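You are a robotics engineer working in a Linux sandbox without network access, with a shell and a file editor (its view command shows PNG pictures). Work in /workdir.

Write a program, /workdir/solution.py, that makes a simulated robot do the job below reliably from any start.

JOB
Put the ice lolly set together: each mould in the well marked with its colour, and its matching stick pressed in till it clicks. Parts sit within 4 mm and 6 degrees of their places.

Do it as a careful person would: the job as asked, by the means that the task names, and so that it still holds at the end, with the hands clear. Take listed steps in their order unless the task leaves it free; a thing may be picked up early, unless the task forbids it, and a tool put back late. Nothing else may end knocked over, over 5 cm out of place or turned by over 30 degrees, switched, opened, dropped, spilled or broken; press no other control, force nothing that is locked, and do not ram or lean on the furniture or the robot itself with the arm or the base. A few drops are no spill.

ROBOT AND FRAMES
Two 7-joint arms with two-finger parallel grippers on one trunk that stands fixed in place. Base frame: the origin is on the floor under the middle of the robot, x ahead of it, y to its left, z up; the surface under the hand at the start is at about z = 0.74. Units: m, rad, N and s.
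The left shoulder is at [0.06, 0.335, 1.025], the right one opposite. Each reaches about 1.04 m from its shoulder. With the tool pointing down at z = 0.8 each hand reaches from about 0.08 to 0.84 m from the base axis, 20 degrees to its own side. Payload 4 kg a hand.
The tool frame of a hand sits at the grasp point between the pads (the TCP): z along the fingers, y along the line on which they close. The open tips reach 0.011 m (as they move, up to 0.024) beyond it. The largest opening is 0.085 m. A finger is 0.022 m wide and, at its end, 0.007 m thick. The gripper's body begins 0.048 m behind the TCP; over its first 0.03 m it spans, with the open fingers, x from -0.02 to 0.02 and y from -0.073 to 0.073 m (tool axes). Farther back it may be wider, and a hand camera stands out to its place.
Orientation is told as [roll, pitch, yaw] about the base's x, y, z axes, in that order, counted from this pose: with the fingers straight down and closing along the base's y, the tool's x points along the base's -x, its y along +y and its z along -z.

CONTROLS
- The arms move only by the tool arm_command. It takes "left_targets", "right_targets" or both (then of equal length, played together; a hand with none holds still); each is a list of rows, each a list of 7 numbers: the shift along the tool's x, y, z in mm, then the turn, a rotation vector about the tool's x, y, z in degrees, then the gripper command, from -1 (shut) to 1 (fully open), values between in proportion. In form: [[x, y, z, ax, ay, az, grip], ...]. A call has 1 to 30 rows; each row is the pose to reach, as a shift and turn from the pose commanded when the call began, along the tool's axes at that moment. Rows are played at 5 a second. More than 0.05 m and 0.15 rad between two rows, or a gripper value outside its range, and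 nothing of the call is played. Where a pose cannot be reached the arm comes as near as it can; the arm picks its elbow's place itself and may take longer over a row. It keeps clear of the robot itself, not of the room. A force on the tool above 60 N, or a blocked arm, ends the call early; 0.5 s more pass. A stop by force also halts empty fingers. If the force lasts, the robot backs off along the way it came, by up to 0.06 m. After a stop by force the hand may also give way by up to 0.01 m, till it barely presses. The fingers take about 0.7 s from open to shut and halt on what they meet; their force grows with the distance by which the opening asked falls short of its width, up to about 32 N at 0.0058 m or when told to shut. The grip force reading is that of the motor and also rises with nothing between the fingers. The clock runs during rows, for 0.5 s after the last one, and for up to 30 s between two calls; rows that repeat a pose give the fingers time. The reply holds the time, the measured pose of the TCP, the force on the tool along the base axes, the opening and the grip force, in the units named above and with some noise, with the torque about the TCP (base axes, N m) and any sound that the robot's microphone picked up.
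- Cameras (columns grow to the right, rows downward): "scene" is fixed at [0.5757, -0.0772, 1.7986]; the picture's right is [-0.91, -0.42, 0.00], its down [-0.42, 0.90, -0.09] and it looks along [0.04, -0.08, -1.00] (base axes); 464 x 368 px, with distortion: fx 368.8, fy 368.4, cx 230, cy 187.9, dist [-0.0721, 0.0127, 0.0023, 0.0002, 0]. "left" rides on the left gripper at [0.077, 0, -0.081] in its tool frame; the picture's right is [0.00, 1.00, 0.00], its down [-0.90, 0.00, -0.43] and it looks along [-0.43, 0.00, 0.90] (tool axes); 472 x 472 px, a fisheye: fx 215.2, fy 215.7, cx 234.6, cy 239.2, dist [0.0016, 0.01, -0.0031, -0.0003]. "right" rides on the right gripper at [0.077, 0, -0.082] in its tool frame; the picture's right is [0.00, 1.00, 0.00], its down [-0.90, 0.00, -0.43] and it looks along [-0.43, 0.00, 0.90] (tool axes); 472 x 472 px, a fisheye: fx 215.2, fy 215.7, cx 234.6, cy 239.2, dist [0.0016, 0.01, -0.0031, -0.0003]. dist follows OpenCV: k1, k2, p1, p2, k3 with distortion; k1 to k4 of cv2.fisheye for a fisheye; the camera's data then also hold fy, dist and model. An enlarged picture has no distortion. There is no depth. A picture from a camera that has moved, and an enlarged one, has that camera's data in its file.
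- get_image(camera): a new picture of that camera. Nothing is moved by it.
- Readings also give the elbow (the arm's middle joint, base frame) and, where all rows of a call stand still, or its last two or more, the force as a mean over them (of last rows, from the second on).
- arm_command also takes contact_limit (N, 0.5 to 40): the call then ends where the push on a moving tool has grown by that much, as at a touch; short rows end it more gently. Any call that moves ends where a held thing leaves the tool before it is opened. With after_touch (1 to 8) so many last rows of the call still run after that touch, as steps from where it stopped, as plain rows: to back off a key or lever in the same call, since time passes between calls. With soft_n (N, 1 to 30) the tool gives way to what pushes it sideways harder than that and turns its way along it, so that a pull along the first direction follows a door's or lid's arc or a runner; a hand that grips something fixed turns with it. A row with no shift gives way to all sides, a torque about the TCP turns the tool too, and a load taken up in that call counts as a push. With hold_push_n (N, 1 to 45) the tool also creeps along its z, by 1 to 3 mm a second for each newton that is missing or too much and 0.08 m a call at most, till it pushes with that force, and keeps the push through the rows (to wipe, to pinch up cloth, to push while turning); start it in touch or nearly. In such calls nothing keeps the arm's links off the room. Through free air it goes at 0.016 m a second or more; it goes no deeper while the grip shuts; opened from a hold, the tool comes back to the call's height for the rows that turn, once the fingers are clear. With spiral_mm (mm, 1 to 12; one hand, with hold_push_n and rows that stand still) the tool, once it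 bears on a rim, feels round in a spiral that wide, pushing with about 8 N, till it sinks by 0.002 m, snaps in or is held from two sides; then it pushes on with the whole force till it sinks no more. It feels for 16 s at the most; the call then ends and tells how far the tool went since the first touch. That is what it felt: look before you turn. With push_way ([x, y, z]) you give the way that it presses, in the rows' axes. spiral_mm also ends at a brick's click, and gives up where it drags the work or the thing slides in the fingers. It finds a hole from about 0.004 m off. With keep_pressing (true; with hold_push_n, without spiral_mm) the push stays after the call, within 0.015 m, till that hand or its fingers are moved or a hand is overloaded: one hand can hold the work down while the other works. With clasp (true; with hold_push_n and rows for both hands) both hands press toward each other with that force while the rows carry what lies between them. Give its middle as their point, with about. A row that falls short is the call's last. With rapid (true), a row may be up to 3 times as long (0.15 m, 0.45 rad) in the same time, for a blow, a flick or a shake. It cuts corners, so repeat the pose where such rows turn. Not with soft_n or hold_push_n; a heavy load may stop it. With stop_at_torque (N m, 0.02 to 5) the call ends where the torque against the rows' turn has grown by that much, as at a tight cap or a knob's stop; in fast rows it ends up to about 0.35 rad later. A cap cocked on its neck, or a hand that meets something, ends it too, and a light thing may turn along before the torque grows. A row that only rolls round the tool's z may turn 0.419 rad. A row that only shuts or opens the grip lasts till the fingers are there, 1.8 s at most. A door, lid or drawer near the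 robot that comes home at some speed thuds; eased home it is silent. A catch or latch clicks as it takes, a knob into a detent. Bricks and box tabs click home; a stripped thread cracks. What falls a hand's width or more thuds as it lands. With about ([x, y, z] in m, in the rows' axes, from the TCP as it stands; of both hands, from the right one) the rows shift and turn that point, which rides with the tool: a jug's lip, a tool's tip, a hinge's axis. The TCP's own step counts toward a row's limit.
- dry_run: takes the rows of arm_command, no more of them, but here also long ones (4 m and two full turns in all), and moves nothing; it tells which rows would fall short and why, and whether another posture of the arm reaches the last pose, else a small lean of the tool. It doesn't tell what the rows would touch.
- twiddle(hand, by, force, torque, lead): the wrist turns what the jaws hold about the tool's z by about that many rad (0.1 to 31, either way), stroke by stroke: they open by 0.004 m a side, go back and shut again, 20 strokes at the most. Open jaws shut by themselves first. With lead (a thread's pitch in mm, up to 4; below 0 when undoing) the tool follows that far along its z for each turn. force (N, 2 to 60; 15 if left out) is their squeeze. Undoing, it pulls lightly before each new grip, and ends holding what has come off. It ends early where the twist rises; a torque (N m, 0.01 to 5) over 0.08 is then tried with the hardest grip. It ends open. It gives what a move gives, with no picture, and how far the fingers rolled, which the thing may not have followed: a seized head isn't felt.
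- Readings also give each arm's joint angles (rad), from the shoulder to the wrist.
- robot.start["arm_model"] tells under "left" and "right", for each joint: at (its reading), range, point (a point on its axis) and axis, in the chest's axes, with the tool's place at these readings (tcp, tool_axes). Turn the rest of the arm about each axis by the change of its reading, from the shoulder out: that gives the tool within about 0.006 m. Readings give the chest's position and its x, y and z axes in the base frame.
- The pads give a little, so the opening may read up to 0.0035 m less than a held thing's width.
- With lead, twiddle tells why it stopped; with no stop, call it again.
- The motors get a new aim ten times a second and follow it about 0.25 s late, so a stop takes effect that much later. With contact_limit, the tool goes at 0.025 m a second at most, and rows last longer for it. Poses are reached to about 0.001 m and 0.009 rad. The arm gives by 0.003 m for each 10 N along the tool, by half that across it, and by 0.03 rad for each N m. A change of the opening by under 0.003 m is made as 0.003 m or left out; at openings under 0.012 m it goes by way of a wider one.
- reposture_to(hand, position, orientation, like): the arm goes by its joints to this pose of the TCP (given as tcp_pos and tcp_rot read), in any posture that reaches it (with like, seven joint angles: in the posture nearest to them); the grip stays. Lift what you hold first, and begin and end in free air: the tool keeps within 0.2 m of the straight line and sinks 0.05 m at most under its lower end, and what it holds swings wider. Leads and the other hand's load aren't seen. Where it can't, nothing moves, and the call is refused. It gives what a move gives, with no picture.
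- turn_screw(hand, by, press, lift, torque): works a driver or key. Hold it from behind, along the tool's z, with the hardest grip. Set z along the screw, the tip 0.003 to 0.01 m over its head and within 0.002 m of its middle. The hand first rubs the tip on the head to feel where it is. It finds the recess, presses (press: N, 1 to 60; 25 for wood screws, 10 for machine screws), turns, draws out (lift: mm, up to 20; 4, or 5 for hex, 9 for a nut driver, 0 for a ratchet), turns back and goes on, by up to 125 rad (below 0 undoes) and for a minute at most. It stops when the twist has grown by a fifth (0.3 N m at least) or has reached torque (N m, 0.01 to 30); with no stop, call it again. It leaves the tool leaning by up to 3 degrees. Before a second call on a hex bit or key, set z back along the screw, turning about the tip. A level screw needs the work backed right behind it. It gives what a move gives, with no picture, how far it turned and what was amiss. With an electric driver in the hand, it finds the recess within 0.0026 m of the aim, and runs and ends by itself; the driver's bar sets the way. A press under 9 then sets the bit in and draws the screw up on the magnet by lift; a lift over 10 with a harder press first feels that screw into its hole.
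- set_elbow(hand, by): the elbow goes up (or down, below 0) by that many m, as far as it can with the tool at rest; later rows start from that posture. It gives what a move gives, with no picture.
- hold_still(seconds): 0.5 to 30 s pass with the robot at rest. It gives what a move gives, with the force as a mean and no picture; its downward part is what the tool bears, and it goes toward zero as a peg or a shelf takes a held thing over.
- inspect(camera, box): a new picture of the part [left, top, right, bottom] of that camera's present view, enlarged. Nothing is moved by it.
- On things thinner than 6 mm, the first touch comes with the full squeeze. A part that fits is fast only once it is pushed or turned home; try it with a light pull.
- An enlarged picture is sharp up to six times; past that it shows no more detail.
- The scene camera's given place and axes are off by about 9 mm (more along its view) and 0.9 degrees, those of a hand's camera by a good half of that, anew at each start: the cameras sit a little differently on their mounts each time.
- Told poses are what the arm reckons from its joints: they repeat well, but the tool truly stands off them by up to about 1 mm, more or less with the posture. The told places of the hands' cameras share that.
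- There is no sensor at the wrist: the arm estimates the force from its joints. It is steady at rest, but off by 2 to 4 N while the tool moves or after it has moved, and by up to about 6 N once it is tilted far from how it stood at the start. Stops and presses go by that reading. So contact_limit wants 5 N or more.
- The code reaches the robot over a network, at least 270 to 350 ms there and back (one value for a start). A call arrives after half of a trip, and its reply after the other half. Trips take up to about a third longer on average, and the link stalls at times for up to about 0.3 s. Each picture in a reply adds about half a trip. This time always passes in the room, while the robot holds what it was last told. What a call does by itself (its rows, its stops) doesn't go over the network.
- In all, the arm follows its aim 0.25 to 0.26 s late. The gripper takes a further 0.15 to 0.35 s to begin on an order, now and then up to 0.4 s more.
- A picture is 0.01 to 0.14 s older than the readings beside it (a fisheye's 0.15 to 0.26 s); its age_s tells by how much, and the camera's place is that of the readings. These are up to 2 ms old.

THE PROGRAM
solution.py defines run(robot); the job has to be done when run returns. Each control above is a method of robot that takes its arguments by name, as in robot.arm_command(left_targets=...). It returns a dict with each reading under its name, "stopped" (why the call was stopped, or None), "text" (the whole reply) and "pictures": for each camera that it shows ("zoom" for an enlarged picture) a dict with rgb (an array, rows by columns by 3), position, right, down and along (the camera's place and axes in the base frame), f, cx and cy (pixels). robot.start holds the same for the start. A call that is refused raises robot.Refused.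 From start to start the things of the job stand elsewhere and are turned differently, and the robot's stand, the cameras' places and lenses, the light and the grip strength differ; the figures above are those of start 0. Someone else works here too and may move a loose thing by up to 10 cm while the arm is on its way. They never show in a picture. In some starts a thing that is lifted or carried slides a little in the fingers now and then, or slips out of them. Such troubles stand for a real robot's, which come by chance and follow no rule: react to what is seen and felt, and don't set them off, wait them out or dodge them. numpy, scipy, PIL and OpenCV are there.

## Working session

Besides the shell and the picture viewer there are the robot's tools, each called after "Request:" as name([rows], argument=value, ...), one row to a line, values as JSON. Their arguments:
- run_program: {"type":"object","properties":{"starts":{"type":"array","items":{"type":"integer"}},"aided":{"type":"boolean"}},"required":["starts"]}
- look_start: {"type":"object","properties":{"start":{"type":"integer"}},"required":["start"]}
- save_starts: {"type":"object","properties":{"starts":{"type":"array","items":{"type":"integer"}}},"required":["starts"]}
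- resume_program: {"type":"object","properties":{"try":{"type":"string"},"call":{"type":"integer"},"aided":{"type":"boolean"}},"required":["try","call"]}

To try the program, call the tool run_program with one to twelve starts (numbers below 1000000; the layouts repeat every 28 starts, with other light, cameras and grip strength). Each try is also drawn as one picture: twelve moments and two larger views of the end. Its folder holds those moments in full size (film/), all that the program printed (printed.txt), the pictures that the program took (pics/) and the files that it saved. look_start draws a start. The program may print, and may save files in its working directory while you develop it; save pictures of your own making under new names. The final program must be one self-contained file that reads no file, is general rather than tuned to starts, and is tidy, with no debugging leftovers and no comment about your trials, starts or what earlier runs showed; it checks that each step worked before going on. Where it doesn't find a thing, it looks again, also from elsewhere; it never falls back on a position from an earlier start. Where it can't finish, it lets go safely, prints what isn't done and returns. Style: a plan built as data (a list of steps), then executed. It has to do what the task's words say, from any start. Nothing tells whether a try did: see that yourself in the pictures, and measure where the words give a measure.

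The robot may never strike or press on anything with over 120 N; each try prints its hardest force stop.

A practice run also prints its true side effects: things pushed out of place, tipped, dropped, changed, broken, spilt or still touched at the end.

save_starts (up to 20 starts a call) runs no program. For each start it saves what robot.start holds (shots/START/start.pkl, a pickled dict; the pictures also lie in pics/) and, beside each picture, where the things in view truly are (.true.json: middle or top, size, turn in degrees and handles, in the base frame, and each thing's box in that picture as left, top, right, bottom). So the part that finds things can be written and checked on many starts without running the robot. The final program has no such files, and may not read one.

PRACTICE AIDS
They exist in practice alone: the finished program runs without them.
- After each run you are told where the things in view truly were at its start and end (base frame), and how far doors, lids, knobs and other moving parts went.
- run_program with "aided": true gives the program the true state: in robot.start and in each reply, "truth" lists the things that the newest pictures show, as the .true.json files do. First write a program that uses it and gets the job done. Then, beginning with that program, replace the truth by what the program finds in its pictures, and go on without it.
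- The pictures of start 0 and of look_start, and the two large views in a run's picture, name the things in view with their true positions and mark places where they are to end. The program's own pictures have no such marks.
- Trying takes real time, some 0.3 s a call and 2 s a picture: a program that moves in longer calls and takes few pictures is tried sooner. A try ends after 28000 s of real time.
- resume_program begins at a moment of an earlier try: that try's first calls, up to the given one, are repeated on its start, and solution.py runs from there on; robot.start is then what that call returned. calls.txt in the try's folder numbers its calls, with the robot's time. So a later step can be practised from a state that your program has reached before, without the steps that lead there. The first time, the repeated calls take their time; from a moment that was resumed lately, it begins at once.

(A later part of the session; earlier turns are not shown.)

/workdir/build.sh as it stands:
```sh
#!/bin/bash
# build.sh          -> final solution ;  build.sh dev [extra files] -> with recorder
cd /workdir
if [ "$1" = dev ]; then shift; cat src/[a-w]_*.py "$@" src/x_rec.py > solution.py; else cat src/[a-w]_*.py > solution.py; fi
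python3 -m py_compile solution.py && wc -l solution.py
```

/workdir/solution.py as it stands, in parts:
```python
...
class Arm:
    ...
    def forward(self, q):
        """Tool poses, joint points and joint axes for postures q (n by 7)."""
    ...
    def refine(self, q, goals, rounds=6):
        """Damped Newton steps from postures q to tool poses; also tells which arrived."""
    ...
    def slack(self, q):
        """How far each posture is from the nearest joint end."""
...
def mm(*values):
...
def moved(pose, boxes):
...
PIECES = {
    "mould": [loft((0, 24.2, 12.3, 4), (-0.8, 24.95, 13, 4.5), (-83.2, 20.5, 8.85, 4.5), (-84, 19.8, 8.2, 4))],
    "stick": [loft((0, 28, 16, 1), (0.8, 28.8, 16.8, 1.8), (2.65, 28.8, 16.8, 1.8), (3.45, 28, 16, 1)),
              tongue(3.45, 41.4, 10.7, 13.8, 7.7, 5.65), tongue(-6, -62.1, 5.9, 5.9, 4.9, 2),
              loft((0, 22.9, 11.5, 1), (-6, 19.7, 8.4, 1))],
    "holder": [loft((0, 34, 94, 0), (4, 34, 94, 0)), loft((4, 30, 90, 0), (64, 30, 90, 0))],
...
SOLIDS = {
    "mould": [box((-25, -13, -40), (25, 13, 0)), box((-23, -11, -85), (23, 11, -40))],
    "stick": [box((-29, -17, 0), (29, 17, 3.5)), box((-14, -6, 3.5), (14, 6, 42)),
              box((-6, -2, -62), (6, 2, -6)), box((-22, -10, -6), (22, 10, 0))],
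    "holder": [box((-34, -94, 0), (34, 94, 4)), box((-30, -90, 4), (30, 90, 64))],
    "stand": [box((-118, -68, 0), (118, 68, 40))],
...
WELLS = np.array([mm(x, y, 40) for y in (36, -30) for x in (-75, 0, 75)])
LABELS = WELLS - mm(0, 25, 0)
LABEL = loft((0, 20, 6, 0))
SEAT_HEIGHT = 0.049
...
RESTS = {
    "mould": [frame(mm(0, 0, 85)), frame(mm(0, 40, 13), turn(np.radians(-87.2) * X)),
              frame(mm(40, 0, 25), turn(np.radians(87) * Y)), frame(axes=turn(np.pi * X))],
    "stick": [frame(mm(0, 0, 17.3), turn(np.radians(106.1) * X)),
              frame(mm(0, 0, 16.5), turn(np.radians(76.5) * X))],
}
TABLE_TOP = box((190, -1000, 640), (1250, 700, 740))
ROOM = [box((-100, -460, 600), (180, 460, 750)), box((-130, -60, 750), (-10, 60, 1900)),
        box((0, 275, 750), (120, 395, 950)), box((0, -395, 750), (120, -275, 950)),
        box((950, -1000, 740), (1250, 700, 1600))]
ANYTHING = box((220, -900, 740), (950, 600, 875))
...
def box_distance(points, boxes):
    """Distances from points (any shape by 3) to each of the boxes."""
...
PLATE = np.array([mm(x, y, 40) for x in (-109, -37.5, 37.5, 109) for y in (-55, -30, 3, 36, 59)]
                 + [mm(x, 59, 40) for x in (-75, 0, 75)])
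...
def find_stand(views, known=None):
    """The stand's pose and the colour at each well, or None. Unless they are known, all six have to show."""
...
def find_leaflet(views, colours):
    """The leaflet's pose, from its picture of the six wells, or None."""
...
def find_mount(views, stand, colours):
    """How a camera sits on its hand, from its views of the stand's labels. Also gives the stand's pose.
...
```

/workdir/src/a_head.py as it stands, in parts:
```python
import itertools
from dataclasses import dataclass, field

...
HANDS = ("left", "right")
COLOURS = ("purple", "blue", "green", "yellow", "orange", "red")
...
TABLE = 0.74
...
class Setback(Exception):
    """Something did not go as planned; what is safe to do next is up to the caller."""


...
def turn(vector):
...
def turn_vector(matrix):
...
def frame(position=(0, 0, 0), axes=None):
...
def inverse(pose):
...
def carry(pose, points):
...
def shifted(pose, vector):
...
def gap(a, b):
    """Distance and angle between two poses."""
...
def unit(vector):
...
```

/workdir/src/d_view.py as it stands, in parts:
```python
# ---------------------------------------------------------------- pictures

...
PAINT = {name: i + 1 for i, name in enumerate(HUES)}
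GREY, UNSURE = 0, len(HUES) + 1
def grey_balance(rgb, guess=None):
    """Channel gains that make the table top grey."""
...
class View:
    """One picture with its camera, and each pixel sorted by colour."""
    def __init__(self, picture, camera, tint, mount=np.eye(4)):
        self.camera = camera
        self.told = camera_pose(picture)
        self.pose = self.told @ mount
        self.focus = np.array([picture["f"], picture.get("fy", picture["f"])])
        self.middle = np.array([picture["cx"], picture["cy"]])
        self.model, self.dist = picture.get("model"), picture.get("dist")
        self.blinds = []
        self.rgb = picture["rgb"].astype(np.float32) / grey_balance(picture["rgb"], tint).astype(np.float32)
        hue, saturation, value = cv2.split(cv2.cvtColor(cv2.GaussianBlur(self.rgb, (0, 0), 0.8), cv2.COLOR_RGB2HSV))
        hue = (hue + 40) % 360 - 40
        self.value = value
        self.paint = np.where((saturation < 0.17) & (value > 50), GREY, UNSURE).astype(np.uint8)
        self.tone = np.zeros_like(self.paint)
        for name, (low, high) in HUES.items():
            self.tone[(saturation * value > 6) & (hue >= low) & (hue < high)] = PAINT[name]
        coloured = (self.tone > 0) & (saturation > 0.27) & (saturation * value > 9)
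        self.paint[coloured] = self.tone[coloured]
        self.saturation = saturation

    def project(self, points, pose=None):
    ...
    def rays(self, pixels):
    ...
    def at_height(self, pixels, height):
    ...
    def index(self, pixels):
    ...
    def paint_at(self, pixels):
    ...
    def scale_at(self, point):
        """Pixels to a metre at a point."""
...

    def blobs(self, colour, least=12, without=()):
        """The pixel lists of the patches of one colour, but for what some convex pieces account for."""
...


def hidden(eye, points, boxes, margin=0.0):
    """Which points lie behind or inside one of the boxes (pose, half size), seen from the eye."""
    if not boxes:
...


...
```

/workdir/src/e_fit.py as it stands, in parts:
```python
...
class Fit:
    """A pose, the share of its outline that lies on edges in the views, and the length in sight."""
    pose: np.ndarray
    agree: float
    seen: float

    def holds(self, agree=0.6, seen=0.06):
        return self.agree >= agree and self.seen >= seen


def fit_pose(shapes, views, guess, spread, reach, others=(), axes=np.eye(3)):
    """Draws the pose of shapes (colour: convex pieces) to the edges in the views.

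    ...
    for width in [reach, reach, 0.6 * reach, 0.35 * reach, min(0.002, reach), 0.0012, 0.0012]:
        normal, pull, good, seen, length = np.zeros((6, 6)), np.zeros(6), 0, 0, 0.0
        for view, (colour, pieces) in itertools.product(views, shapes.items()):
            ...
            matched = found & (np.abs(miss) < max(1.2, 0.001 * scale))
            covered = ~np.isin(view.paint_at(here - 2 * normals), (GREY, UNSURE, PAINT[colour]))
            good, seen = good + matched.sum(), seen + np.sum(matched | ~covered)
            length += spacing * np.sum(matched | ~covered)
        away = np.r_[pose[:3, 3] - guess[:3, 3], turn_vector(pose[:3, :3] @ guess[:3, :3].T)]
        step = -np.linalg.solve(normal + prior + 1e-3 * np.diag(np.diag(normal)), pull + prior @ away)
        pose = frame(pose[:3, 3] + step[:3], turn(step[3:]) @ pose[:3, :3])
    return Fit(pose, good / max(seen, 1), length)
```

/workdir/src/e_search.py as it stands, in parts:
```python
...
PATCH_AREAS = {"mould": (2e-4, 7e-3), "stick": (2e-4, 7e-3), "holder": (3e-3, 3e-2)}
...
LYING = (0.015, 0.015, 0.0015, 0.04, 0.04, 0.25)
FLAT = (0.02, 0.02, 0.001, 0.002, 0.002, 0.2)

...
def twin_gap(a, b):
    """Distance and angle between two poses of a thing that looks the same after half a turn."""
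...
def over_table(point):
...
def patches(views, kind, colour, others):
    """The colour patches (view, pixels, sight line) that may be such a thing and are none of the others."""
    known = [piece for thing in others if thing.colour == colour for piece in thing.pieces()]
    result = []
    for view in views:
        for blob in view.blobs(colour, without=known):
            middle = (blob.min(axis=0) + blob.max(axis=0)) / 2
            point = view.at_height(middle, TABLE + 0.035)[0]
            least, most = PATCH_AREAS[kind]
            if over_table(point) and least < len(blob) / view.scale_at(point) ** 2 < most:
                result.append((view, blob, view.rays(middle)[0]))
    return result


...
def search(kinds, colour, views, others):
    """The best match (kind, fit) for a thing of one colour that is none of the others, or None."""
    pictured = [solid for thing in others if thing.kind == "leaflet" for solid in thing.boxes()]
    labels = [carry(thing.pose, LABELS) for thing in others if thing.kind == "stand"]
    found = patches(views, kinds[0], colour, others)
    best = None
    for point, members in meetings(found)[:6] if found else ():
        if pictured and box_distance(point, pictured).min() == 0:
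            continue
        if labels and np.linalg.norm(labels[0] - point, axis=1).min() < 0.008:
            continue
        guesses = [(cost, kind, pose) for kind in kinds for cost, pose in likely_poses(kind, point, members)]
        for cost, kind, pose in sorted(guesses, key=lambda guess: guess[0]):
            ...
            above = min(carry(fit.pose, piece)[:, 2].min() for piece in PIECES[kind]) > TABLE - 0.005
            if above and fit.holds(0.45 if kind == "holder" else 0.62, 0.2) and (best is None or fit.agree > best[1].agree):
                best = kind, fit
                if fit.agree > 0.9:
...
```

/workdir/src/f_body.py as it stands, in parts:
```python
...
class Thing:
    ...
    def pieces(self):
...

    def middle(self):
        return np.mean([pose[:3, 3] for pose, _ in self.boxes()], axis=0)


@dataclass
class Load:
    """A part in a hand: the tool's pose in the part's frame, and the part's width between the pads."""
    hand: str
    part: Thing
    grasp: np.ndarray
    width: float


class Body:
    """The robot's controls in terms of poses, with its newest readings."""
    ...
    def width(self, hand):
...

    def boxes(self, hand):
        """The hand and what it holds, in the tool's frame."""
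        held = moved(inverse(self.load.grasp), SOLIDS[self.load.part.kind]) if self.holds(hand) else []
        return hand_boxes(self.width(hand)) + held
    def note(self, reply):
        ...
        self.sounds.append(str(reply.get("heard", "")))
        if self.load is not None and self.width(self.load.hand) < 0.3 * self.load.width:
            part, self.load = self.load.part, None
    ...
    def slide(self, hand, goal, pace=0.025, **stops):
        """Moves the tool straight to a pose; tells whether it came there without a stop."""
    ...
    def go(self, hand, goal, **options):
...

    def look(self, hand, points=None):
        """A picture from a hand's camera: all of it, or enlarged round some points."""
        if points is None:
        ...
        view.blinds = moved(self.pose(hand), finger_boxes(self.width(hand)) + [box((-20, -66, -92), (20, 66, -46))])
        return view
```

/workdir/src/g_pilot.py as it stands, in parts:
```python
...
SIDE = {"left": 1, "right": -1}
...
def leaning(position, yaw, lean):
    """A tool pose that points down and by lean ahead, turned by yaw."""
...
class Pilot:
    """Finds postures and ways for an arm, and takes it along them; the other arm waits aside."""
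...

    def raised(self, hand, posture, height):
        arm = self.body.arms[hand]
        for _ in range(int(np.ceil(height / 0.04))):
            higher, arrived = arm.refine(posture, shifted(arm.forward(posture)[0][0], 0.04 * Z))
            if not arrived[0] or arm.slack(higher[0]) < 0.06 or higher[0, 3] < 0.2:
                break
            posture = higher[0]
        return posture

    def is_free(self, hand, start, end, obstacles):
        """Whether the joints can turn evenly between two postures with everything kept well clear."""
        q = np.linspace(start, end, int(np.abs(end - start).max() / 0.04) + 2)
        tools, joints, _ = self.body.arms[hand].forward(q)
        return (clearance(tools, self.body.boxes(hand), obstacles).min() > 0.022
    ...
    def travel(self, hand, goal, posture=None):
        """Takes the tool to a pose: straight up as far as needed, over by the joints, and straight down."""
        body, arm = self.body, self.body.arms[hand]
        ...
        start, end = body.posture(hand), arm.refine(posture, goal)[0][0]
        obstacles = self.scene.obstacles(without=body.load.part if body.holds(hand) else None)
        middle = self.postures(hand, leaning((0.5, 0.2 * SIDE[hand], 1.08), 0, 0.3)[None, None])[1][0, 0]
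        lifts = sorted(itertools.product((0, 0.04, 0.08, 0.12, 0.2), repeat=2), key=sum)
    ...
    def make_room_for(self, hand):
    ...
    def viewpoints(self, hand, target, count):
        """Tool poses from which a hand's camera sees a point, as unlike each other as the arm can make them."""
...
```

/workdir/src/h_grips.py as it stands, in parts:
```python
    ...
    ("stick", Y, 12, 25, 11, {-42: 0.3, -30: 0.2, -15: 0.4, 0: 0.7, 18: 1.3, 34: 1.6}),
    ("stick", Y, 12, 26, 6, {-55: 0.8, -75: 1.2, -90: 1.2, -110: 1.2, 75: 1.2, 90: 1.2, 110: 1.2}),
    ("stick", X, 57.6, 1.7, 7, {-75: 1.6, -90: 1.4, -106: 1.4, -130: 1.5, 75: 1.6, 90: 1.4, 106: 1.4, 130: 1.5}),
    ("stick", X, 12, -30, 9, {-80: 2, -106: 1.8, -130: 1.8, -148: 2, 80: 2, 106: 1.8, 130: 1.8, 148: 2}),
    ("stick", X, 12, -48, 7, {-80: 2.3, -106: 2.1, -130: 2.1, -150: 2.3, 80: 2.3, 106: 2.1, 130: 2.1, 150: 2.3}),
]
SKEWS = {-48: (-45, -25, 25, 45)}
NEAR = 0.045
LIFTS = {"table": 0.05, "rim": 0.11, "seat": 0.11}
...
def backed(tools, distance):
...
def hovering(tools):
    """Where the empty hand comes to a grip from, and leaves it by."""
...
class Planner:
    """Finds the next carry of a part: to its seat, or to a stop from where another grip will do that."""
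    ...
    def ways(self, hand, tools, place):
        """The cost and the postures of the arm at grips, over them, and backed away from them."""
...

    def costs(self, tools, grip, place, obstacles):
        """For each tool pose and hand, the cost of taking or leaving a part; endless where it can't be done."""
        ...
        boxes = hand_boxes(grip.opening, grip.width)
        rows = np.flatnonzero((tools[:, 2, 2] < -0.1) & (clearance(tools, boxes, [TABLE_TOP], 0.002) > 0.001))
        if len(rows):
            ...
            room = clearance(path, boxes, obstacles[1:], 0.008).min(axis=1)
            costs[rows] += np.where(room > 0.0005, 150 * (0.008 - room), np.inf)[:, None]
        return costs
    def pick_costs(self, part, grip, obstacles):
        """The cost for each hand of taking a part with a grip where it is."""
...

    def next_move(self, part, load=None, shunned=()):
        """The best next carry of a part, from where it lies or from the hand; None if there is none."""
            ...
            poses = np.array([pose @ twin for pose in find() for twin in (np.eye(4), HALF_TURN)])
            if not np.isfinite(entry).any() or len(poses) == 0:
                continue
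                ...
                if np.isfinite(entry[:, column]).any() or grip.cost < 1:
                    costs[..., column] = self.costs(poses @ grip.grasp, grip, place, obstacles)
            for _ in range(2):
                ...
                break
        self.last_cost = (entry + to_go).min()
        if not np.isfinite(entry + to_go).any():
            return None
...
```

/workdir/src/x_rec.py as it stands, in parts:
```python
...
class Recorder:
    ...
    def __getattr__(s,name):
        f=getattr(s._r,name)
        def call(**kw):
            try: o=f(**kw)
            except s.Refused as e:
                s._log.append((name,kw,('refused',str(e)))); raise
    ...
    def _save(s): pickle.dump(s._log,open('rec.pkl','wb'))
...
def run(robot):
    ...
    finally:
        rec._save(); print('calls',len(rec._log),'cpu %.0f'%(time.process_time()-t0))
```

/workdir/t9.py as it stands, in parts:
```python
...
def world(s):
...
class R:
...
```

View /workdir/v/a.png

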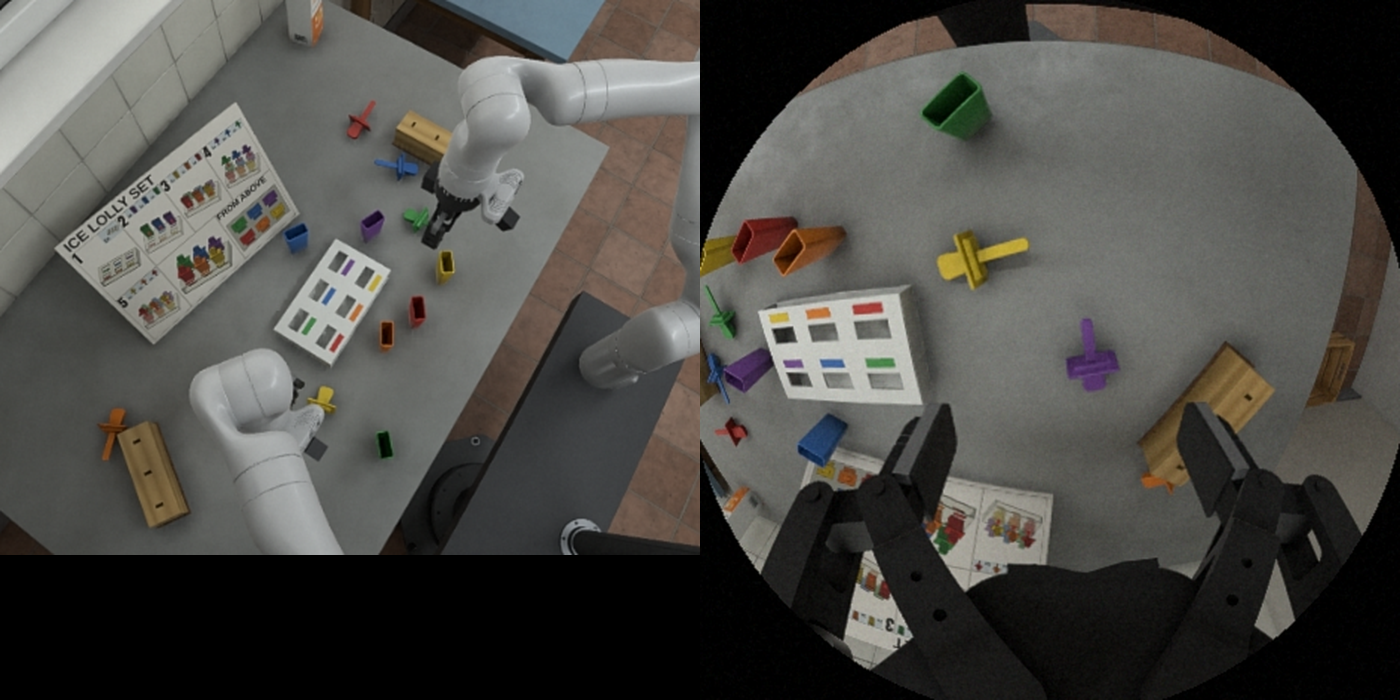

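```bash
cd /workdir && python3 - <<'E'
p='/workdir/src/h_grips.py'
s=open(p).read()
s=s.replace('''106: 2.1, 130: 2.1, 150: 2.3}),
''','''106: 2.1, 130: 2.1, 150: 2.3}),
    ("stick", X, 12, -54, 4, {-106: 2.6, -118: 2.6, -132: 2.6, 106: 2.6, 118: 2.6, 132: 2.6}),
''')
s=s.replace("-90: 1.2, -110: 1.2, 75: 1.2, 90: 1.2, 110: 1.2}),\n    (\"stick\", X, 57.6","-90: 1.2, 75: 1.2, 90: 1.2}),\n    (\"stick\", X, 57.6")
open(p,'w').write(s)
E
python3 t9.py 7; cat > t11.py <<'E'
from t9 import *
F={};P={}
for s in range(28):
    st=R(s).start; th=world(s)
    for c in HANDS:
        p=st['pictures'][c]; v=View(p,c,grey_balance(p['rgb']))
        for col in list(COLOURS)+['wood']:
            for b in v.blobs(col,40):
                pt=v.at_height(b.mean(0),0.775)[0]; sat=np.percentile(v.saturation[v.index(b)],75)
                d=min([np.linalg.norm(t.middle()[:2]-pt[:2]) for t in th if t.colour==col] or [1])
                if d<0.025: P.setdefault(col,[]).append(sat)
                elif pt[0]<0.2 and abs(pt[1])<0.8: F.setdefault(col,[]).append(sat)
for n,D in (('part',P),('floor',F)):
    for c,x in D.items(): print(n,c,len(x),np.percentile(x,[0,5,50,95,100]).round(2))
E
python3 t11.py
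```

```text
7 h2 p:0.2 b:0.8 g:0.6 y:0.3 o:0.5 r:0.5 p:3.9L28/-106_ b:5.4R12/-106_ g:4.1R28/-106_ y:4.2R28/-106_ o:6.8L12/-132_ r:6.6R12/80s25_ 15s
part purple 73 [0.41 0.44 0.52 0.71 0.76]
part blue 85 [0.46 0.55 0.68 0.87 0.93]
part green 71 [0.37 0.43 0.53 0.66 0.7 ]
part yellow 77 [0.54 0.63 0.78 0.93 0.95]
part orange 80 [0.58 0.67 0.78 0.91 0.95]
part red 81 [0.52 0.59 0.73 0.88 0.94]
part wood 81 [0.47 0.48 0.51 0.54 0.55]
floor orange 46 [0.28 0.28 0.31 0.34 0.35]
```

```bash
cd /workdir && python3 - <<'E'
p='/workdir/src/d_view.py'
s=open(p).read()
s=s.replace('''(saturation > 0.27) & (saturation * value > 9)''','''(saturation > np.where(hue < 70, 0.39, 0.27)) & (saturation * value > 9)''')
s=s[:s.index('    def blobs(')]+'''    def covered_by(self, pieces):
        """The pixels that some convex pieces cover, with a little rim."""
        mask = np.zeros_like(self.paint)
        for piece in pieces:
            corners = cv2.convexHull(np.rint(np.clip(self.project(piece), -2000, 2000)).astype(np.int32))
            cv2.fillConvexPoly(mask, corners, 1)
            cv2.polylines(mask, [corners], True, 1, int(3 + 0.002 * self.scale_at(piece[0])))
        return mask > 0

    def blobs(self, colour, least=12, without=()):
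        """The pixel lists of the patches of one colour, but for what some convex pieces account for."""
        mask = cv2.medianBlur(((self.paint == PAINT[colour]) & ~self.covered_by(without)).astype(np.uint8), 3)
        count, index, stats, _ = cv2.connectedComponentsWithStats(mask)
        return [np.argwhere(index == i)[:, ::-1].astype(float) for i in range(1, count) if stats[i, 4] >= least]


'''+s[s.index('def hidden('):]
open(p,'w').write(s)

p='/workdir/src/e_fit.py'
s=open(p).read()
s=s.replace('''    """A pose, the share of its outline that lies on edges in the views, and the length in sight."""
    pose: np.ndarray
    agree: float
    seen: float

    def holds(self, agree=0.6, seen=0.06):
        return self.agree >= agree and self.seen >= seen
''','''    """A pose and the length of its outline in sight, with the shares of that on edges and on bare ground."""
    pose: np.ndarray
    seen: float
    agree: float
    bare: float

    def holds(self, agree=0.6, seen=0.06):
        return self.agree >= agree and self.seen >= seen

    def fails(self):
        return self.seen > 0.1 and (self.agree < 0.35 or self.bare > 0.12 and self.agree < 0.75)
''')
s=s.replace("normal, pull, good, seen, length = np.zeros((6, 6)), np.zeros(6), 0, 0, 0.0","normal, pull, seen, good, bare = np.zeros((6, 6)), np.zeros(6), 1e-9, 0.0, 0.0")
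s=s.replace('''            covered = ~np.isin(view.paint_at(here - 2 * normals), (GREY, UNSURE, PAINT[colour]))
            good, seen = good + matched.sum(), seen + np.sum(matched | ~covered)
            length += spacing * np.sum(matched | ~covered)
''','''            within = view.paint_at(here - 2 * normals)
            seen += spacing * np.sum(matched | np.isin(within, (GREY, UNSURE, PAINT[colour])))
            good += spacing * np.sum(matched)
            bare += spacing * np.sum(~matched & (within == GREY))
''')
s=s.replace("return Fit(pose, good / max(seen, 1), length)","return Fit(pose, seen, good / seen, bare / seen)")
open(p,'w').write(s)

p='/workdir/src/e_search.py'
s=open(p).read()
s=s.replace('''    result = []
    for view in views:
        for blob in view.blobs(colour, without=known):
            middle = (blob.min(axis=0) + blob.max(axis=0)) / 2
            point = view.at_height(middle, TABLE + 0.035)[0]
            least, most = PATCH_AREAS[kind]
            if over_table(point) and least < len(blob) / view.scale_at(point) ** 2 < most:
                result.append((view, blob, view.rays(middle)[0]))
    return result
''','''    printed = [solid for thing in others if thing.kind == "leaflet" for solid in thing.boxes()]
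    labels = [label for thing in others if thing.kind == "stand" for label in carry(thing.pose, LABELS)]
    least, most = PATCH_AREAS[kind]
    result = []
    for view in views:
        for blob in view.blobs(colour, without=known):
            middle = (blob.min(axis=0) + blob.max(axis=0)) / 2
            point = view.at_height(middle, TABLE + 0.04)[0]
            if (over_table(point) and least < len(blob) / view.scale_at(point) ** 2 < most
                    and not hidden(view.pose[:3, 3], point[None], printed)[0]
                    and all(np.linalg.norm(point - label) > 0.008 for label in labels)):
                result.append((view, blob, view.rays(middle)[0]))
    return result
''')
s=s.replace('''    pictured = [solid for thing in others if thing.kind == "leaflet" for solid in thing.boxes()]
    labels = [carry(thing.pose, LABELS) for thing in others if thing.kind == "stand"]
''','')
s=s.replace('''        if pictured and box_distance(point, pictured).min() == 0:
            continue
        if labels and np.linalg.norm(labels[0] - point, axis=1).min() < 0.008:
            continue
''','')
s=s.replace('''            if above and fit.holds(0.45 if kind == "holder" else 0.62, 0.2) and (best is None or fit.agree > best[1].agree):
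''','''            needed = best[1].agree if best else 0.45 if kind == "holder" else 0.62
            if above and fit.holds(needed, 0.2) and not fit.fails():
''')
open(p,'w').write(s)

p='/workdir/src/f_body.py'
s=open(p).read()
s=s.replace('''    def middle(self):
        return np.mean([pose[:3, 3] for pose, _ in self.boxes()], axis=0)
''','''    def middle(self):
        return np.mean([pose[:3, 3] for pose, _ in self.boxes()], axis=0)

    def corners(self):
        return carry(self.pose, PLATE) if self.kind == "stand" else np.concatenate(self.pieces())
''')
s=s.replace('''    """A part in a hand: the tool's pose in the part's frame, and the part's width between the pads."""
    hand: str
    part: Thing
    grasp: np.ndarray
    width: float
''','''    """A part in a hand; the grip tells how it sat there at the last look."""
    hand: str
    part: Thing
    grip: "Grip"
''')
s=s.replace("inverse(self.load.grasp)","inverse(self.load.grip.grasp)").replace("0.3 * self.load.width","0.002")
s=s.replace('''    def boxes(self, hand):''','''    def held(self):
        """The part in the hand, where it is now."""
        load = self.load
        return Thing(load.part.kind, load.part.colour, self.pose(load.hand) @ inverse(load.grip.grasp))

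    def boxes(self, hand):''')
s=s.replace('''    def look(self, hand, points=None):
        """A picture from a hand's camera: all of it, or enlarged round some points."""''','''    def look(self, hand, points=None, past_load=True):
        """A picture from a hand's camera: all of it, or enlarged round some points."""''')
s=s.replace('''        return view
''','''        if self.load is not None and past_load:
            view.blinds += [(pose, half + 0.003) for pose, half in self.held().boxes()]
            view.paint[view.covered_by(self.held().pieces())] = UNSURE
        return view
''')
open(p,'w').write(s)

p='/workdir/src/g_pilot.py'
s=open(p).read()
s=s.replace('''        for _ in range(int(np.ceil(height / 0.04))):
            higher, arrived = arm.refine(posture, shifted(arm.forward(posture)[0][0], 0.04 * Z))
            if not arrived[0] or arm.slack(higher[0]) < 0.06 or higher[0, 3] < 0.2:
                break
            posture = higher[0]
        return posture
''','''        for _ in range(int(np.ceil(height / 0.04))):
            tool = arm.forward(posture)[0][0]
            inward = unit(arm.shoulder - tool[:3, 3]) * (1, 1, 0)
            steps = [shifted(tool, 0.04 * Z + pull * inward) for pull in (0, 0.01, 0.02, -0.02)]
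            higher, arrived = arm.refine([posture] * len(steps), np.array(steps), 10)
            usable = arrived & (arm.slack(higher) > 0.05) & (higher[:, 3] > 0.2)
            if not usable.any():
                break
            posture = higher[np.argmax(usable)]
        return posture
''')
s=s.replace('''        """Takes the tool to a pose''','''        """Takes the tool to a pose''')
s=s.replace('''        obstacles = self.scene.obstacles(without=body.load.part if body.holds(hand) else None)
''','''        obstacles = self.scene.obstacles() + ([] if self.scene.sure else [ANYTHING])
''')
s=s.replace('''    def raised(self, hand, posture, height):
''','''    def raised(self, hand, posture, height):
        """A posture with the tool higher by about that much, drawn in where the arm is at its length."""
''')
open(p,'w').write(s)

p='/workdir/src/h_grips.py'
s=open(p).read()
s=s.replace("        self.last_cost = (entry + to_go).min()\n","        self.last_cost = (entry + to_go).min()  #DEV\n")
s=s.replace('''    def next_move(self''','''    def hindrance(self, sticks, others):
        """How much harder some sticks are to press in once the others stand in their moulds."""
        extra = [solid for other in others for solid in moved(self.scene.seat(other), SOLIDS["stick"])]
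        total = 0
        for stick, (sign, added) in itertools.product(sticks, ((1, extra), (-1, []))):
            obstacles, seat = self.scene.obstacles(without=stick) + added, self.scene.seat(stick)
            total += sign * min(4, *(grip.cost + self.costs((seat @ grip.grasp)[None], grip, "seat", obstacles).min()
                                     for grip in self.grips["stick"][:6]))
        return total

    def next_move(self''')
open(p,'w').write(s)
E
cat > src/f_scene.py <<'E'
# ---------------------------------------------------------------- what is known of the table

class Scene:
    """The things on the table; one whose place isn't known, or that is in a hand, has no pose."""

    def __init__(self):
        self.stand, self.leaflet = Thing("stand"), Thing("leaflet")
        self.holders = [Thing("holder", "wood"), Thing("holder", "wood")]
        self.parts = {(kind, colour): Thing(kind, colour) for kind in RESTS for colour in COLOURS}
        self.well_colours = None
        self.sure = False

    def loose(self):
        return [self.stand, *self.holders, *self.parts.values()]

    def known(self, without=None):
        return [thing for thing in [self.leaflet, *self.loose()] if thing.pose is not None and thing is not without]

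    def obstacles(self, without=None):
        return [TABLE_TOP, *ROOM, *(solid for thing in self.known(without) for solid in thing.boxes())]

    def well(self, colour):
        return self.stand.pose @ frame(WELLS[self.well_colours.index(colour)] + SEAT_HEIGHT * Z)

    def seat(self, part):
        """Where a part belongs: a mould in its well, a stick in its mould."""
        mould = self.parts["mould", part.colour]
        return mould.pose if part.kind == "stick" and mould.seated else self.well(part.colour)

    def in_place(self, part):
        distance, angle = twin_gap(part.pose @ frame(-0.02 * Z), self.well(part.colour) @ frame(-0.02 * Z))
        return distance < 0.0045 and angle < np.radians(6)

    def fit(self, thing, views, spread=None, reach=0.006):
        if thing.kind == "stand":
            shapes = {colour: [LABEL + site] for colour, site in zip(self.well_colours, LABELS)}
        else:
            shapes = {thing.colour: PIECES[thing.kind]}
        spread = spread or (FLAT if thing.kind in ("stand", "holder") else SEATED if thing.seated else LYING)
        return fit_pose(shapes, views, thing.pose, spread, reach, self.known(without=thing))

    def doubts(self, view, point):
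        """The things round a point that a view shows not to be where they were."""
        fits = {thing: self.fit(thing, [view]) for thing in self.loose()
                if thing.pose is not None and np.linalg.norm(thing.middle() - point) < 0.33}
        return [thing for thing, fit in fits.items()
                if fit.fails() or fit.holds(0.8, 0.15) and gap(fit.pose, thing.pose)[0] > 0.008]

    def place_stand(self, pose):
        """Puts the stand at a pose, with the parts that sit in it."""
        for part in self.parts.values():
            if part.seated and self.stand.pose is not None and part.pose is not None:
                part.pose = pose @ inverse(self.stand.pose) @ part.pose
        self.stand.pose = pose
        for part in self.parts.values():
            if part.seated and part.pose is None:
                part.pose = self.well(part.colour)

    def refresh_stand(self, views):
        fit = None if self.stand.pose is None else self.fit(self.stand, views)
        if fit is None or not fit.holds(0.7):
            found = find_stand(views, self.well_colours)
            if found is not None:
                self.well_colours = found[1]
                self.place_stand(found[0])
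                fit = self.fit(self.stand, views, reach=0.01)
        if fit is not None and fit.holds(0.5):
            self.place_stand(fit.pose)
        elif fit is not None and fit.fails():
            self.stand.pose = None
            for part in self.parts.values():
                part.pose = None if part.seated else part.pose

    def refresh(self, views, held=None):
        """Checks all things against the views, and searches them for those that are not where they were."""
        self.refresh_stand(views)
        if self.stand.pose is None:
            return
        if self.leaflet.pose is None:
            self.leaflet.pose = find_leaflet(views, self.well_colours)
        for thing in self.loose()[1:]:
            if thing.pose is not None:
                nearest = sorted(views, key=lambda view: np.linalg.norm(view.pose[:3, 3] - thing.middle()))
                fit = self.fit(thing, nearest[:4])
                if fit.fails():
                    thing.pose, thing.seated = None, False
                elif fit.holds(0.7, 0.2):
                    thing.pose = fit.pose
        for colour in ("wood", *COLOURS):
            while wanted := [thing for thing in self.missing(held) if thing.colour == colour]:
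                found = search(sorted({thing.kind for thing in wanted}), colour, views, self.known())
                if found is None:
                    break
                next(thing for thing in wanted if thing.kind == found[0]).pose = found[1].pose
        for part in self.parts.values():
            part.seated = part.pose is not None and (part.seated or part.kind == "mould") and self.in_place(part)

    def missing(self, held=None):
        return [thing for thing in self.loose() if thing.pose is None and thing is not held]

    def hints(self, thing, views):
        """Places where a patch of a missing thing's colour shows, the largest first."""
        found = patches(views, thing.kind, thing.colour, self.known()) if thing.colour else []
        places = []
        for view, blob, _ in sorted(found, key=lambda patch: -len(patch[1])):
            place = view.at_height(blob.mean(axis=0), TABLE + 0.03)[0]
            if all(np.linalg.norm(place - other) > 0.12 for other in places):
                places.append(place)
        return places


E
sed -i 's/^FLAT = (0.02, 0.02, 0.001, 0.002, 0.002, 0.2)/FLAT = (0.02, 0.02, 0.001, 0.002, 0.002, 0.2)\nSEATED = (0.004, 0.004, 0.002, 0.025, 0.025, 0.05)/' src/e_search.py
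cat > src/j_job.py <<'E'
# ---------------------------------------------------------------- the steps

SURVEY = {"left": (0.40, 0.08), "right": (-0.74, -0.48, -0.22)}
ABOVE_SEAT = {"mould": 0.056, "stick": 0.085}
IN_HAND = (0.008, 0.002, 0.008, 0.05, 0.3, 0.05)


class Job:
    """The steps of the job. Each checks its own outcome and raises a Setback where that is amiss."""

    def __init__(self, robot):
        self.body, self.scene = Body(robot), Scene()
        self.pilot = Pilot(self.body, self.scene)
        self.planner = Planner(self.pilot, self.scene)
        self.views = []
        self.shunned = []
        self.cleared = set()

    # ------------------------------------------------------------ looking

    def held_part(self):
        return self.body.load.part if self.body.load else None

    def sweep(self, offset=0.0):
        """Pictures of the whole table, from both hands in turn."""
        views = []
        for hand in HANDS:
            self.pilot.make_room_for(hand)
            stops = [(0.42, y, 0.05) for y in SURVEY[hand][::-1]] + [(0.64, y, 0.3) for y in SURVEY[hand]]
            for x, y, lean in stops:
                height = 1.04 if self.body.holds(hand) else 1.0
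                self.pilot.travel(hand, leaning((x - offset / 2, y + offset * SIDE[hand], height), -0.3, lean))
                views.append(self.body.look(hand))
        return views

    def look_around(self, point, count=3):
        """Pictures of one place from several sides."""
        hands = sorted(HANDS, key=lambda hand: -SIDE[hand] * point[1] + 0.3 * (hand in self.pilot.parked))
        for hand in hands:
            poses = self.pilot.viewpoints(hand, point, count)
            if len(poses) == count:
                self.pilot.make_room_for(hand)
                views = []
                for pose in poses:
                    self.pilot.travel(hand, pose)
                    views.append(self.body.look(hand))
                return views
        return []

    def survey(self):
        """Looks over the table till the stand is found."""
        for offset in (0, -0.1, 0.08):
            self.views = self.sweep(offset)
            found = find_stand(self.views)
            if found is not None:
                self.scene.stand.pose, self.scene.well_colours = found
                return
        raise Setback("the stand is nowhere to be seen")

    def calibrate(self, hand):
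        """Learns how a hand's camera sits on its mount, from several looks at the stand's labels."""
        body, scene = self.body, self.scene
        self.pilot.make_room_for(hand)
        views = [view for view in self.views if view.camera == hand]
        for pose in self.pilot.viewpoints(hand, carry(scene.stand.pose, LABELS.mean(axis=0)), 4):
            self.pilot.travel(hand, pose)
            views.append(body.look(hand, scene.stand.corners()))
        found = find_mount(views, scene.stand.pose, scene.well_colours)
        if found is None:
            self.survey()
            raise Setback(f"the {hand} camera's views of the stand don't agree")
        body.mounts[hand], scene.stand.pose = found
        for view in views:
            view.pose = view.told @ body.mounts[hand]

    def locate(self, views=None):
        """Finds all things in the views. Those still missing are looked for closely, then all over the table."""
        scene = self.scene
        views = self.views if views is None else views
        for offset in (None, 0, -0.1):
            views = views if offset is None else self.sweep(offset)
            scene.refresh(views, self.held_part())
            for thing in scene.missing(self.held_part()):
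                for place in scene.hints(thing, views)[:2] if scene.stand.pose is not None else ():
                    if thing.pose is None:
                        scene.refresh(self.look_around(place), self.held_part())
            if not any(thing.kind != "holder" or offset is None for thing in scene.missing(self.held_part())):
                break
        scene.sure = scene.stand.pose is not None

    def recover(self, setback):
        """After a setback, looks again at where it happened, or at everything."""
        self.scene.sure = False
        self.locate(self.sweep() if setback.place is None else self.look_around(setback.place))

    def check_round(self, hand, point):
        """Makes sure that the things round a point are still where they were."""
        doubted = [thing for thing in self.scene.doubts(self.body.look(hand), point) if thing not in self.cleared]
        if doubted:
            self.cleared.update(doubted)
            raise Setback(f"the {doubted[0]} is not where it was", doubted[0].middle())

    def measure(self, hand, thing, earlier=()):
        """Corrects a thing's pose from an enlarged picture, and returns that."""
        view = self.body.look(hand, thing.corners())
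        fit = self.scene.fit(thing, [view], reach=0.008)
        if not fit.holds(0.55):
            raise Setback(f"the {thing} is not to be seen where it was", thing.middle())
        if earlier:
            both = self.scene.fit(Thing(thing.kind, thing.colour, fit.pose, thing.seated), [*earlier, view], reach=0.003) \
                if False else fit
            fit = both
        log('measure', thing, fit, thing.pose)  #DEV
        if thing.kind == "stand":
            self.scene.place_stand(fit.pose)
        else:
            thing.pose = fit.pose
        return view

    def measure_load(self):
        """Finds how the held part sits in the fingers; tells whether it could be made out."""
        body, load = self.body, self.body.load
        tool, held = body.pose(load.hand), body.held()
        view = body.look(load.hand, held.corners(), past_load=False)
        pads = tool @ frame(0.012 * Z)
        best = None
        for angle, slip in itertools.product((0, 0.3, -0.3, 0.6, -0.6, 1, -1), (0, 0.009)):
            guess = shifted(pads @ frame(axes=turn(angle * Y)) @ inverse(pads) @ held.pose, -slip * Z)
            fit = fit_pose({held.colour: PIECES[held.kind]}, [view], guess, IN_HAND, 0.007,
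                           [thing for thing in self.scene.known() if thing.colour == held.colour], tool[:3, :3])
            if best is None or fit.agree * fit.seen > best.agree * best.seen:
                best = fit
            if best.holds(0.8, 0.08):
                break
        log('in hand', held, best, held.pose)  #DEV
        if best.holds(0.55):
            load.grip = replace(load.grip, grasp=inverse(best.pose) @ tool)
        return best.holds(0.55)

    # ------------------------------------------------------------ taking and leaving

    def withdraw(self, hand, opening):
        """Opens the fingers and draws the hand back the way it came."""
        body = self.body
        body.load = None
        body.grip(hand, opening)
        tool = body.pose(hand)
        body.go(hand, backed(tool, NEAR), pace=0.012)
        body.slide(hand, hovering(tool))

    def pick(self, part, move):
        body, hand, grip = self.body, move.hand, move.grip
        self.pilot.make_room_for(hand)
        planned = part.pose @ grip.aim
        posture = self.planner.ways(hand, planned[None], "table")[1][0, 2]
        body.grip(hand, grip.opening)
        self.pilot.travel(hand, hovering(planned), posture)
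        self.check_round(hand, part.middle())
        self.measure(hand, part)
        body.go(hand, backed(part.pose @ grip.aim, NEAR))
        self.measure(hand, part)
        aim = part.pose @ grip.aim
        if gap(aim, planned)[0] > 0.004 and np.isinf(self.planner.pick_costs(
                part, grip, self.scene.obstacles(without=part))[HANDS.index(hand)]):
            body.go(hand, hovering(aim))
            return
        body.go(hand, backed(aim, 0.035))
        body.slide(hand, aim, contact_limit=7)
        if gap(body.pose(hand), aim)[0] < 0.003:
            body.grip(hand, 0)
        log('grip', body.width(hand), grip.width, gap(body.pose(hand), aim), body.readings['stopped'])  #DEV
        if abs(body.width(hand) - grip.width + 0.001) > 0.004:
            self.shunned.append(grip)
            self.withdraw(hand, grip.opening)
            raise Setback(f"the fingers did not close on the {part}", part.middle())
        place = part.middle()
        body.load, part.pose, part.seated = Load(hand, part, grip), None, False
        if not body.slide(hand, shifted(body.pose(hand), LIFTS["table"] * Z), contact_limit=15):
            self.withdraw(hand, grip.opening)
            raise Setback(f"the {part} is caught on something", place)
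        self.measure_load()

    def carry_over(self, move):
        """Brings the held part over its next place."""
        tool = move.pose @ self.body.load.grip.grasp
        posture = self.planner.ways(move.hand, tool[None], move.place)[1][0, 1]
        self.pilot.make_room_for(move.hand)
        self.pilot.travel(move.hand, shifted(tool, LIFTS[move.place] * Z), posture)
        self.check_round(move.hand, move.pose[:3, 3])

    def still_fits(self, move, pose):
        """Whether the held part can be left at a pose the way it now sits in the fingers."""
        grip = self.body.load.grip
        costs = self.planner.costs((pose @ grip.grasp)[None], grip, move.place, self.scene.obstacles(), slack=0.002)
        return np.isfinite(costs[0, HANDS.index(move.hand)])

    def lower(self, hand, pose, beyond, limit):
        """Lowers the held part till it bears on something; tells how far over a pose it then is."""
        tool = pose @ self.body.load.grip.grasp
        self.body.slide(hand, shifted(tool, -beyond * Z), pace=0.002, contact_limit=limit)
        log('lower %.1f' % (1000 * (self.body.pose(hand)[2, 3] - tool[2, 3])), self.body.readings[hand + '_force'], bool(self.body.readings['stopped']), self.body.sounds[-1])  #DEV
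        return self.body.pose(hand)[2, 3] - tool[2, 3]

    def set_down(self, part, move):
        """Leaves the held part on a free stretch of the table."""
        body, hand = self.body, move.hand
        if self.measure_load() and not self.still_fits(move, move.pose):
            return
        body.go(hand, shifted(move.pose @ body.load.grip.grasp, 0.025 * Z))
        body.slide(hand, shifted(move.pose @ body.load.grip.grasp, 0.008 * Z), contact_limit=7)
        self.lower(hand, move.pose, 0.003, 6)
        part.pose = move.pose
        self.withdraw(hand, body.load.grip.opening)

    def line_up(self, part, move):
        """Brings the held part right over its seat; gives the pose it is to take there, or None if it can't."""
        body, scene, hand = self.body, self.scene, move.hand
        base = scene.stand if part.kind == "mould" else scene.parts["mould", part.colour]
        offset = inverse(scene.seat(part)) @ move.pose
        for _ in range(4):
            if not self.measure_load():
                return None
            self.measure(hand, base)
            move.pose = scene.seat(part) @ offset
            if not self.still_fits(move, move.pose):
                return None
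            over = shifted(move.pose @ body.load.grip.grasp, ABOVE_SEAT[part.kind] * Z)
            distance, angle = gap(body.pose(hand), over)
            body.go(hand, over)
            if distance < 0.004 and angle < 0.06:
                break
        return move.pose

    def drop_in(self, part, move, pose):
        """Lowers a mould into its well, or a stick onto its mould's rim; tells whether it went all the way."""
        tool = pose @ self.body.load.grip.grasp
        self.body.slide(move.hand, shifted(tool, 0.008 * Z), contact_limit=7)
        return self.body.pose(move.hand)[2, 3] < tool[2, 3] + 0.012 and self.lower(move.hand, pose, 0.004, 6) < 0.004

    def press_in(self, part, move, pose):
        """Presses a stick into its mould, harder each time; tells whether it clicked."""
        body = self.body
        tool = pose @ body.load.grip.grasp
        body.slide(move.hand, shifted(tool, 0.011 * Z), contact_limit=7)
        body.sounds.clear()
        height = body.pose(move.hand)[2, 3] - tool[2, 3] - 0.011
        for limit in (9, 22, 38):
            if height > 0.004:
                return False
            height = self.lower(move.hand, pose, 0.003 + limit / 2200, limit)
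            if any(word in sound for sound in body.sounds for word in ("snap", "click")):
                return True
        return False

    def fit_in(self, part, move):
        """Puts the held part into its seat, or a stick on its mould's rim, and lets it go."""
        body, hand = self.body, move.hand
        put = self.press_in if part.kind == "stick" and move.place == "seat" else self.drop_in
        for shift in ((0, 0), (0, 0), (2, 0), (-2, 0), (0, 2), (0, -2)):
            pose = self.line_up(part, move)
            if pose is None:
                break
            if put(part, move, pose @ frame(mm(*shift, 0))):
                part.pose, part.seated = body.held().pose, move.place == "seat"
                self.withdraw(hand, body.load.grip.opening)
                self.measure(hand, part)
                if part.seated and not self.scene.in_place(part):
                    raise Setback(f"the {part} does not sit right", part.middle())
                return
            body.go(hand, shifted(pose @ body.load.grip.grasp, ABOVE_SEAT[part.kind] * Z))
        body.go(hand, shifted(move.pose @ body.load.grip.grasp, LIFTS["seat"] * Z))
        self.put_aside()

    def put_aside(self):
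        """Leaves whatever is held on the table."""
        for _ in range(3):
            load = self.body.load
            move = load and self.planner.next_move(load.part, load, places=("table",))
            if move:
                self.carry_over(move)
                self.set_down(load.part, move)

    def seat(self, kind, colour):
        """Brings a part to its seat, by way of other stops where no one grip will do."""
        body, scene = self.body, self.scene
        part = scene.parts[kind, colour]
        if self.held_part() not in (None, part):
            self.put_aside()
        move = None
        for _ in range(12):
            if part.seated:
                self.shunned, self.cleared = [], set()
                return
            if scene.stand.pose is None or part.pose is None and self.held_part() is not part:
                raise Setback(f"the {part if scene.sure else scene.stand} is nowhere to be seen")
            if kind == "stick" and not scene.parts["mould", colour].seated:
                raise Hindered(f"the {colour} mould is not in its well")
            if move is None or body.load is None or not self.still_fits(move, move.pose):
                move = self.planner.next_move(part, body.load, self.shunned)
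            if move is None:
                raise Hindered(f"there is no way to bring the {part} to its place")
            log('MOVE', part, bool(body.load), move, self.planner.last_cost, body.readings['t'])  #DEV
            if body.load is None:
                self.pick(part, move)
            else:
                self.carry_over(move)
                (self.set_down if move.place == "table" else self.fit_in)(part, move)
        raise Hindered(f"the {part} does not go into its place")

    def inspect(self):
        """Looks the finished set over from several sides."""
        self.put_aside()
        if self.scene.stand.pose is not None:
            self.locate(self.look_around(self.scene.stand.middle() + 0.06 * Z))

    def park(self):
        self.put_aside()
        for hand in sorted(HANDS, key=self.pilot.parked.__contains__):
            self.pilot.park(hand)


# ---------------------------------------------------------------- the plan

PREPARATION = [("survey",), ("calibrate", "right"), ("calibrate", "left"), ("locate",)]


def assembly_plan(job):
    """The steps that are still to do: the moulds, then the sticks, first in the row that the other would hinder."""
    scene = job.scene
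    rows = [[scene.parts["stick", colour] for colour in scene.well_colours[row]] for row in (slice(3), slice(3, 6))]
    if job.planner.hindrance(*rows[::-1]) > job.planner.hindrance(*rows):
        rows.reverse()
    parts = [*(scene.parts["mould", colour] for colour in COLOURS), *rows[0][::-1], *rows[1][::-1]]
    return [("seat", part.kind, part.colour) for part in parts if not part.seated] + [("inspect",)]


def execute(job, plan, tries=4):
    """Takes the steps in turn, each again after a setback; returns those that are left undone."""
    undone = []
    for step in plan:
        setback = None
        for _ in range(tries):
            try:
                if setback is not None and step not in PREPARATION:
                    job.recover(setback)
                getattr(job, step[0])(*step[1:])
                break
            except Setback as error:
                setback = error
                print(f"{' '.join(step)}: {error}")
                if isinstance(error, Hindered):
                    undone.append(step)
                    break
        else:
            undone.append(step)
    return undone


def run(robot):
    job = Job(robot)
    for step in PREPARATION:
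        if execute(job, [step]):
            break
    for _ in range(3):
        if not job.scene.sure or all(part.seated for part in job.scene.parts.values()):
            break
        execute(job, assembly_plan(job))
    execute(job, [("park",)])
    left = [str(part) for part in job.scene.parts.values() if not part.seated]
    print(f"Not in place: {', '.join(left)}." if left else "All moulds are in their wells, and all sticks clicked in.")
E
python3 - <<'E'
p='/workdir/src/a_head.py'
s=open(p).read()
s=s.replace("from dataclasses import dataclass, field","from dataclasses import dataclass, replace")
s=s.replace('''    """Something did not go as planned; what is safe to do next is up to the caller."""
''','''    """Something did not go as planned, at a place if that is known; after a new look it can be tried again."""

    def __init__(self, message, place=None):
        super().__init__(message)
        self.place = place


class Hindered(Setback):
    """A step can't be taken as things stand; it may be once others are done."""
''')
open(p,'w').write(s)
p='/workdir/src/j_job.py'
s=open(p).read()
a=s.index("        if earlier:\n"); b=s.index("        log('measure'")
s=s[:a]+s[b:]
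s=s.replace("def measure(self, hand, thing, earlier=()):","def measure(self, hand, thing):").replace('from an enlarged picture, and returns that."""','from an enlarged picture."""').replace("            thing.pose = fit.pose\n        return view\n","            thing.pose = fit.pose\n")
open(p,'w').write(s)
p='/workdir/src/h_grips.py'
s=open(p).read()
s=s.replace("def costs(self, tools, grip, place, obstacles):","def costs(self, tools, grip, place, obstacles, slack=0.0):")
s=s.replace("[TABLE_TOP], 0.002) > 0.001))","[TABLE_TOP], 0.002) > 0.001 - slack))").replace("np.where(room > 0.0005, 150","np.where(room > 0.0005 - slack, 150")
s=s.replace("def next_move(self, part, load=None, shunned=()):",'def next_move(self, part, load=None, shunned=(), places=("seat", "rim", "table")):')
s=s.replace("if not np.isfinite(entry).any() or len(poses) == 0:","if place not in places or not np.isfinite(entry).any() or len(poses) == 0:")
s=s.replace("costs[..., column] = self.costs(poses @ grip.grasp, grip, place, obstacles)","costs[..., column] = self.costs(poses @ grip.grasp, grip, place, obstacles, 0.002 * (load is not None and grip is load.grip))")
open(p,'w').write(s)
p='/workdir/src/x_rec.py'
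s=open(p).read()
s='''LOG=[]
def log(*a):
    out=[]; i=0; a=list(a)
    while i<len(a):
        x=a[i]
        if isinstance(x,Fit):
            D=a[i+1]; out.append('seen %.2f agree %.2f bare %.2f d %s r %s'%(x.seen,x.agree,x.bare,np.round((x.pose[:3,3]-D[:3,3])*1000,1),np.round(np.degrees(turn_vector(x.pose[:3,:3]@D[:3,:3].T)),1))); i+=1
        elif isinstance(x,Move):
            g=x.grip; out.append('%s %.0f/%.0f%s %s %s'%(x.hand,g.width*1000,np.degrees(np.arccos(-g.grasp[2,2]))*np.sign(g.grasp[2,0]+1e-9),'' if np.allclose(g.aim,g.grasp,atol=0.2) else 'skew',x.place,np.round(x.pose[:2,3],3)))
        elif isinstance(x,(float,np.floating)): out.append('%.4f'%x)
        elif isinstance(x,tuple): out.append(str(np.round(x,4)))
        else: out.append(str(x))
        i+=1
    LOG.append('[%d] '%CALLS[0]+' '.join(out))
CALLS=[0]
_print=print
def print(*a,**k):
    _print(*a,**k); log('>>>>',*a)
'''+s
s=s.replace("        def call(**kw):\n","        def call(**kw):\n            CALLS[0]+=1\n")
s=s.replace("rec._save();","rec._save(); open('log.txt','w').write('\\n'.join(LOG)+'\\n');")
open(p,'w').write(s)
E
sed -i 's/else cat src\/\[a-w\]_\*.py > solution.py/else cat src\/[a-w]_*.py | grep -v "#DEV" > solution.py/' build.sh; ./build.sh dev; ls src
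```

```text
1767 solution.py
a_head.py
b_kin.py
c_shapes.py
d_view.py
e_fit.py
e_pattern.py
e_search.py
f_body.py
f_scene.py
g_pilot.py
h_grips.py
j_job.py
x_dev.py
x_rec.py
```

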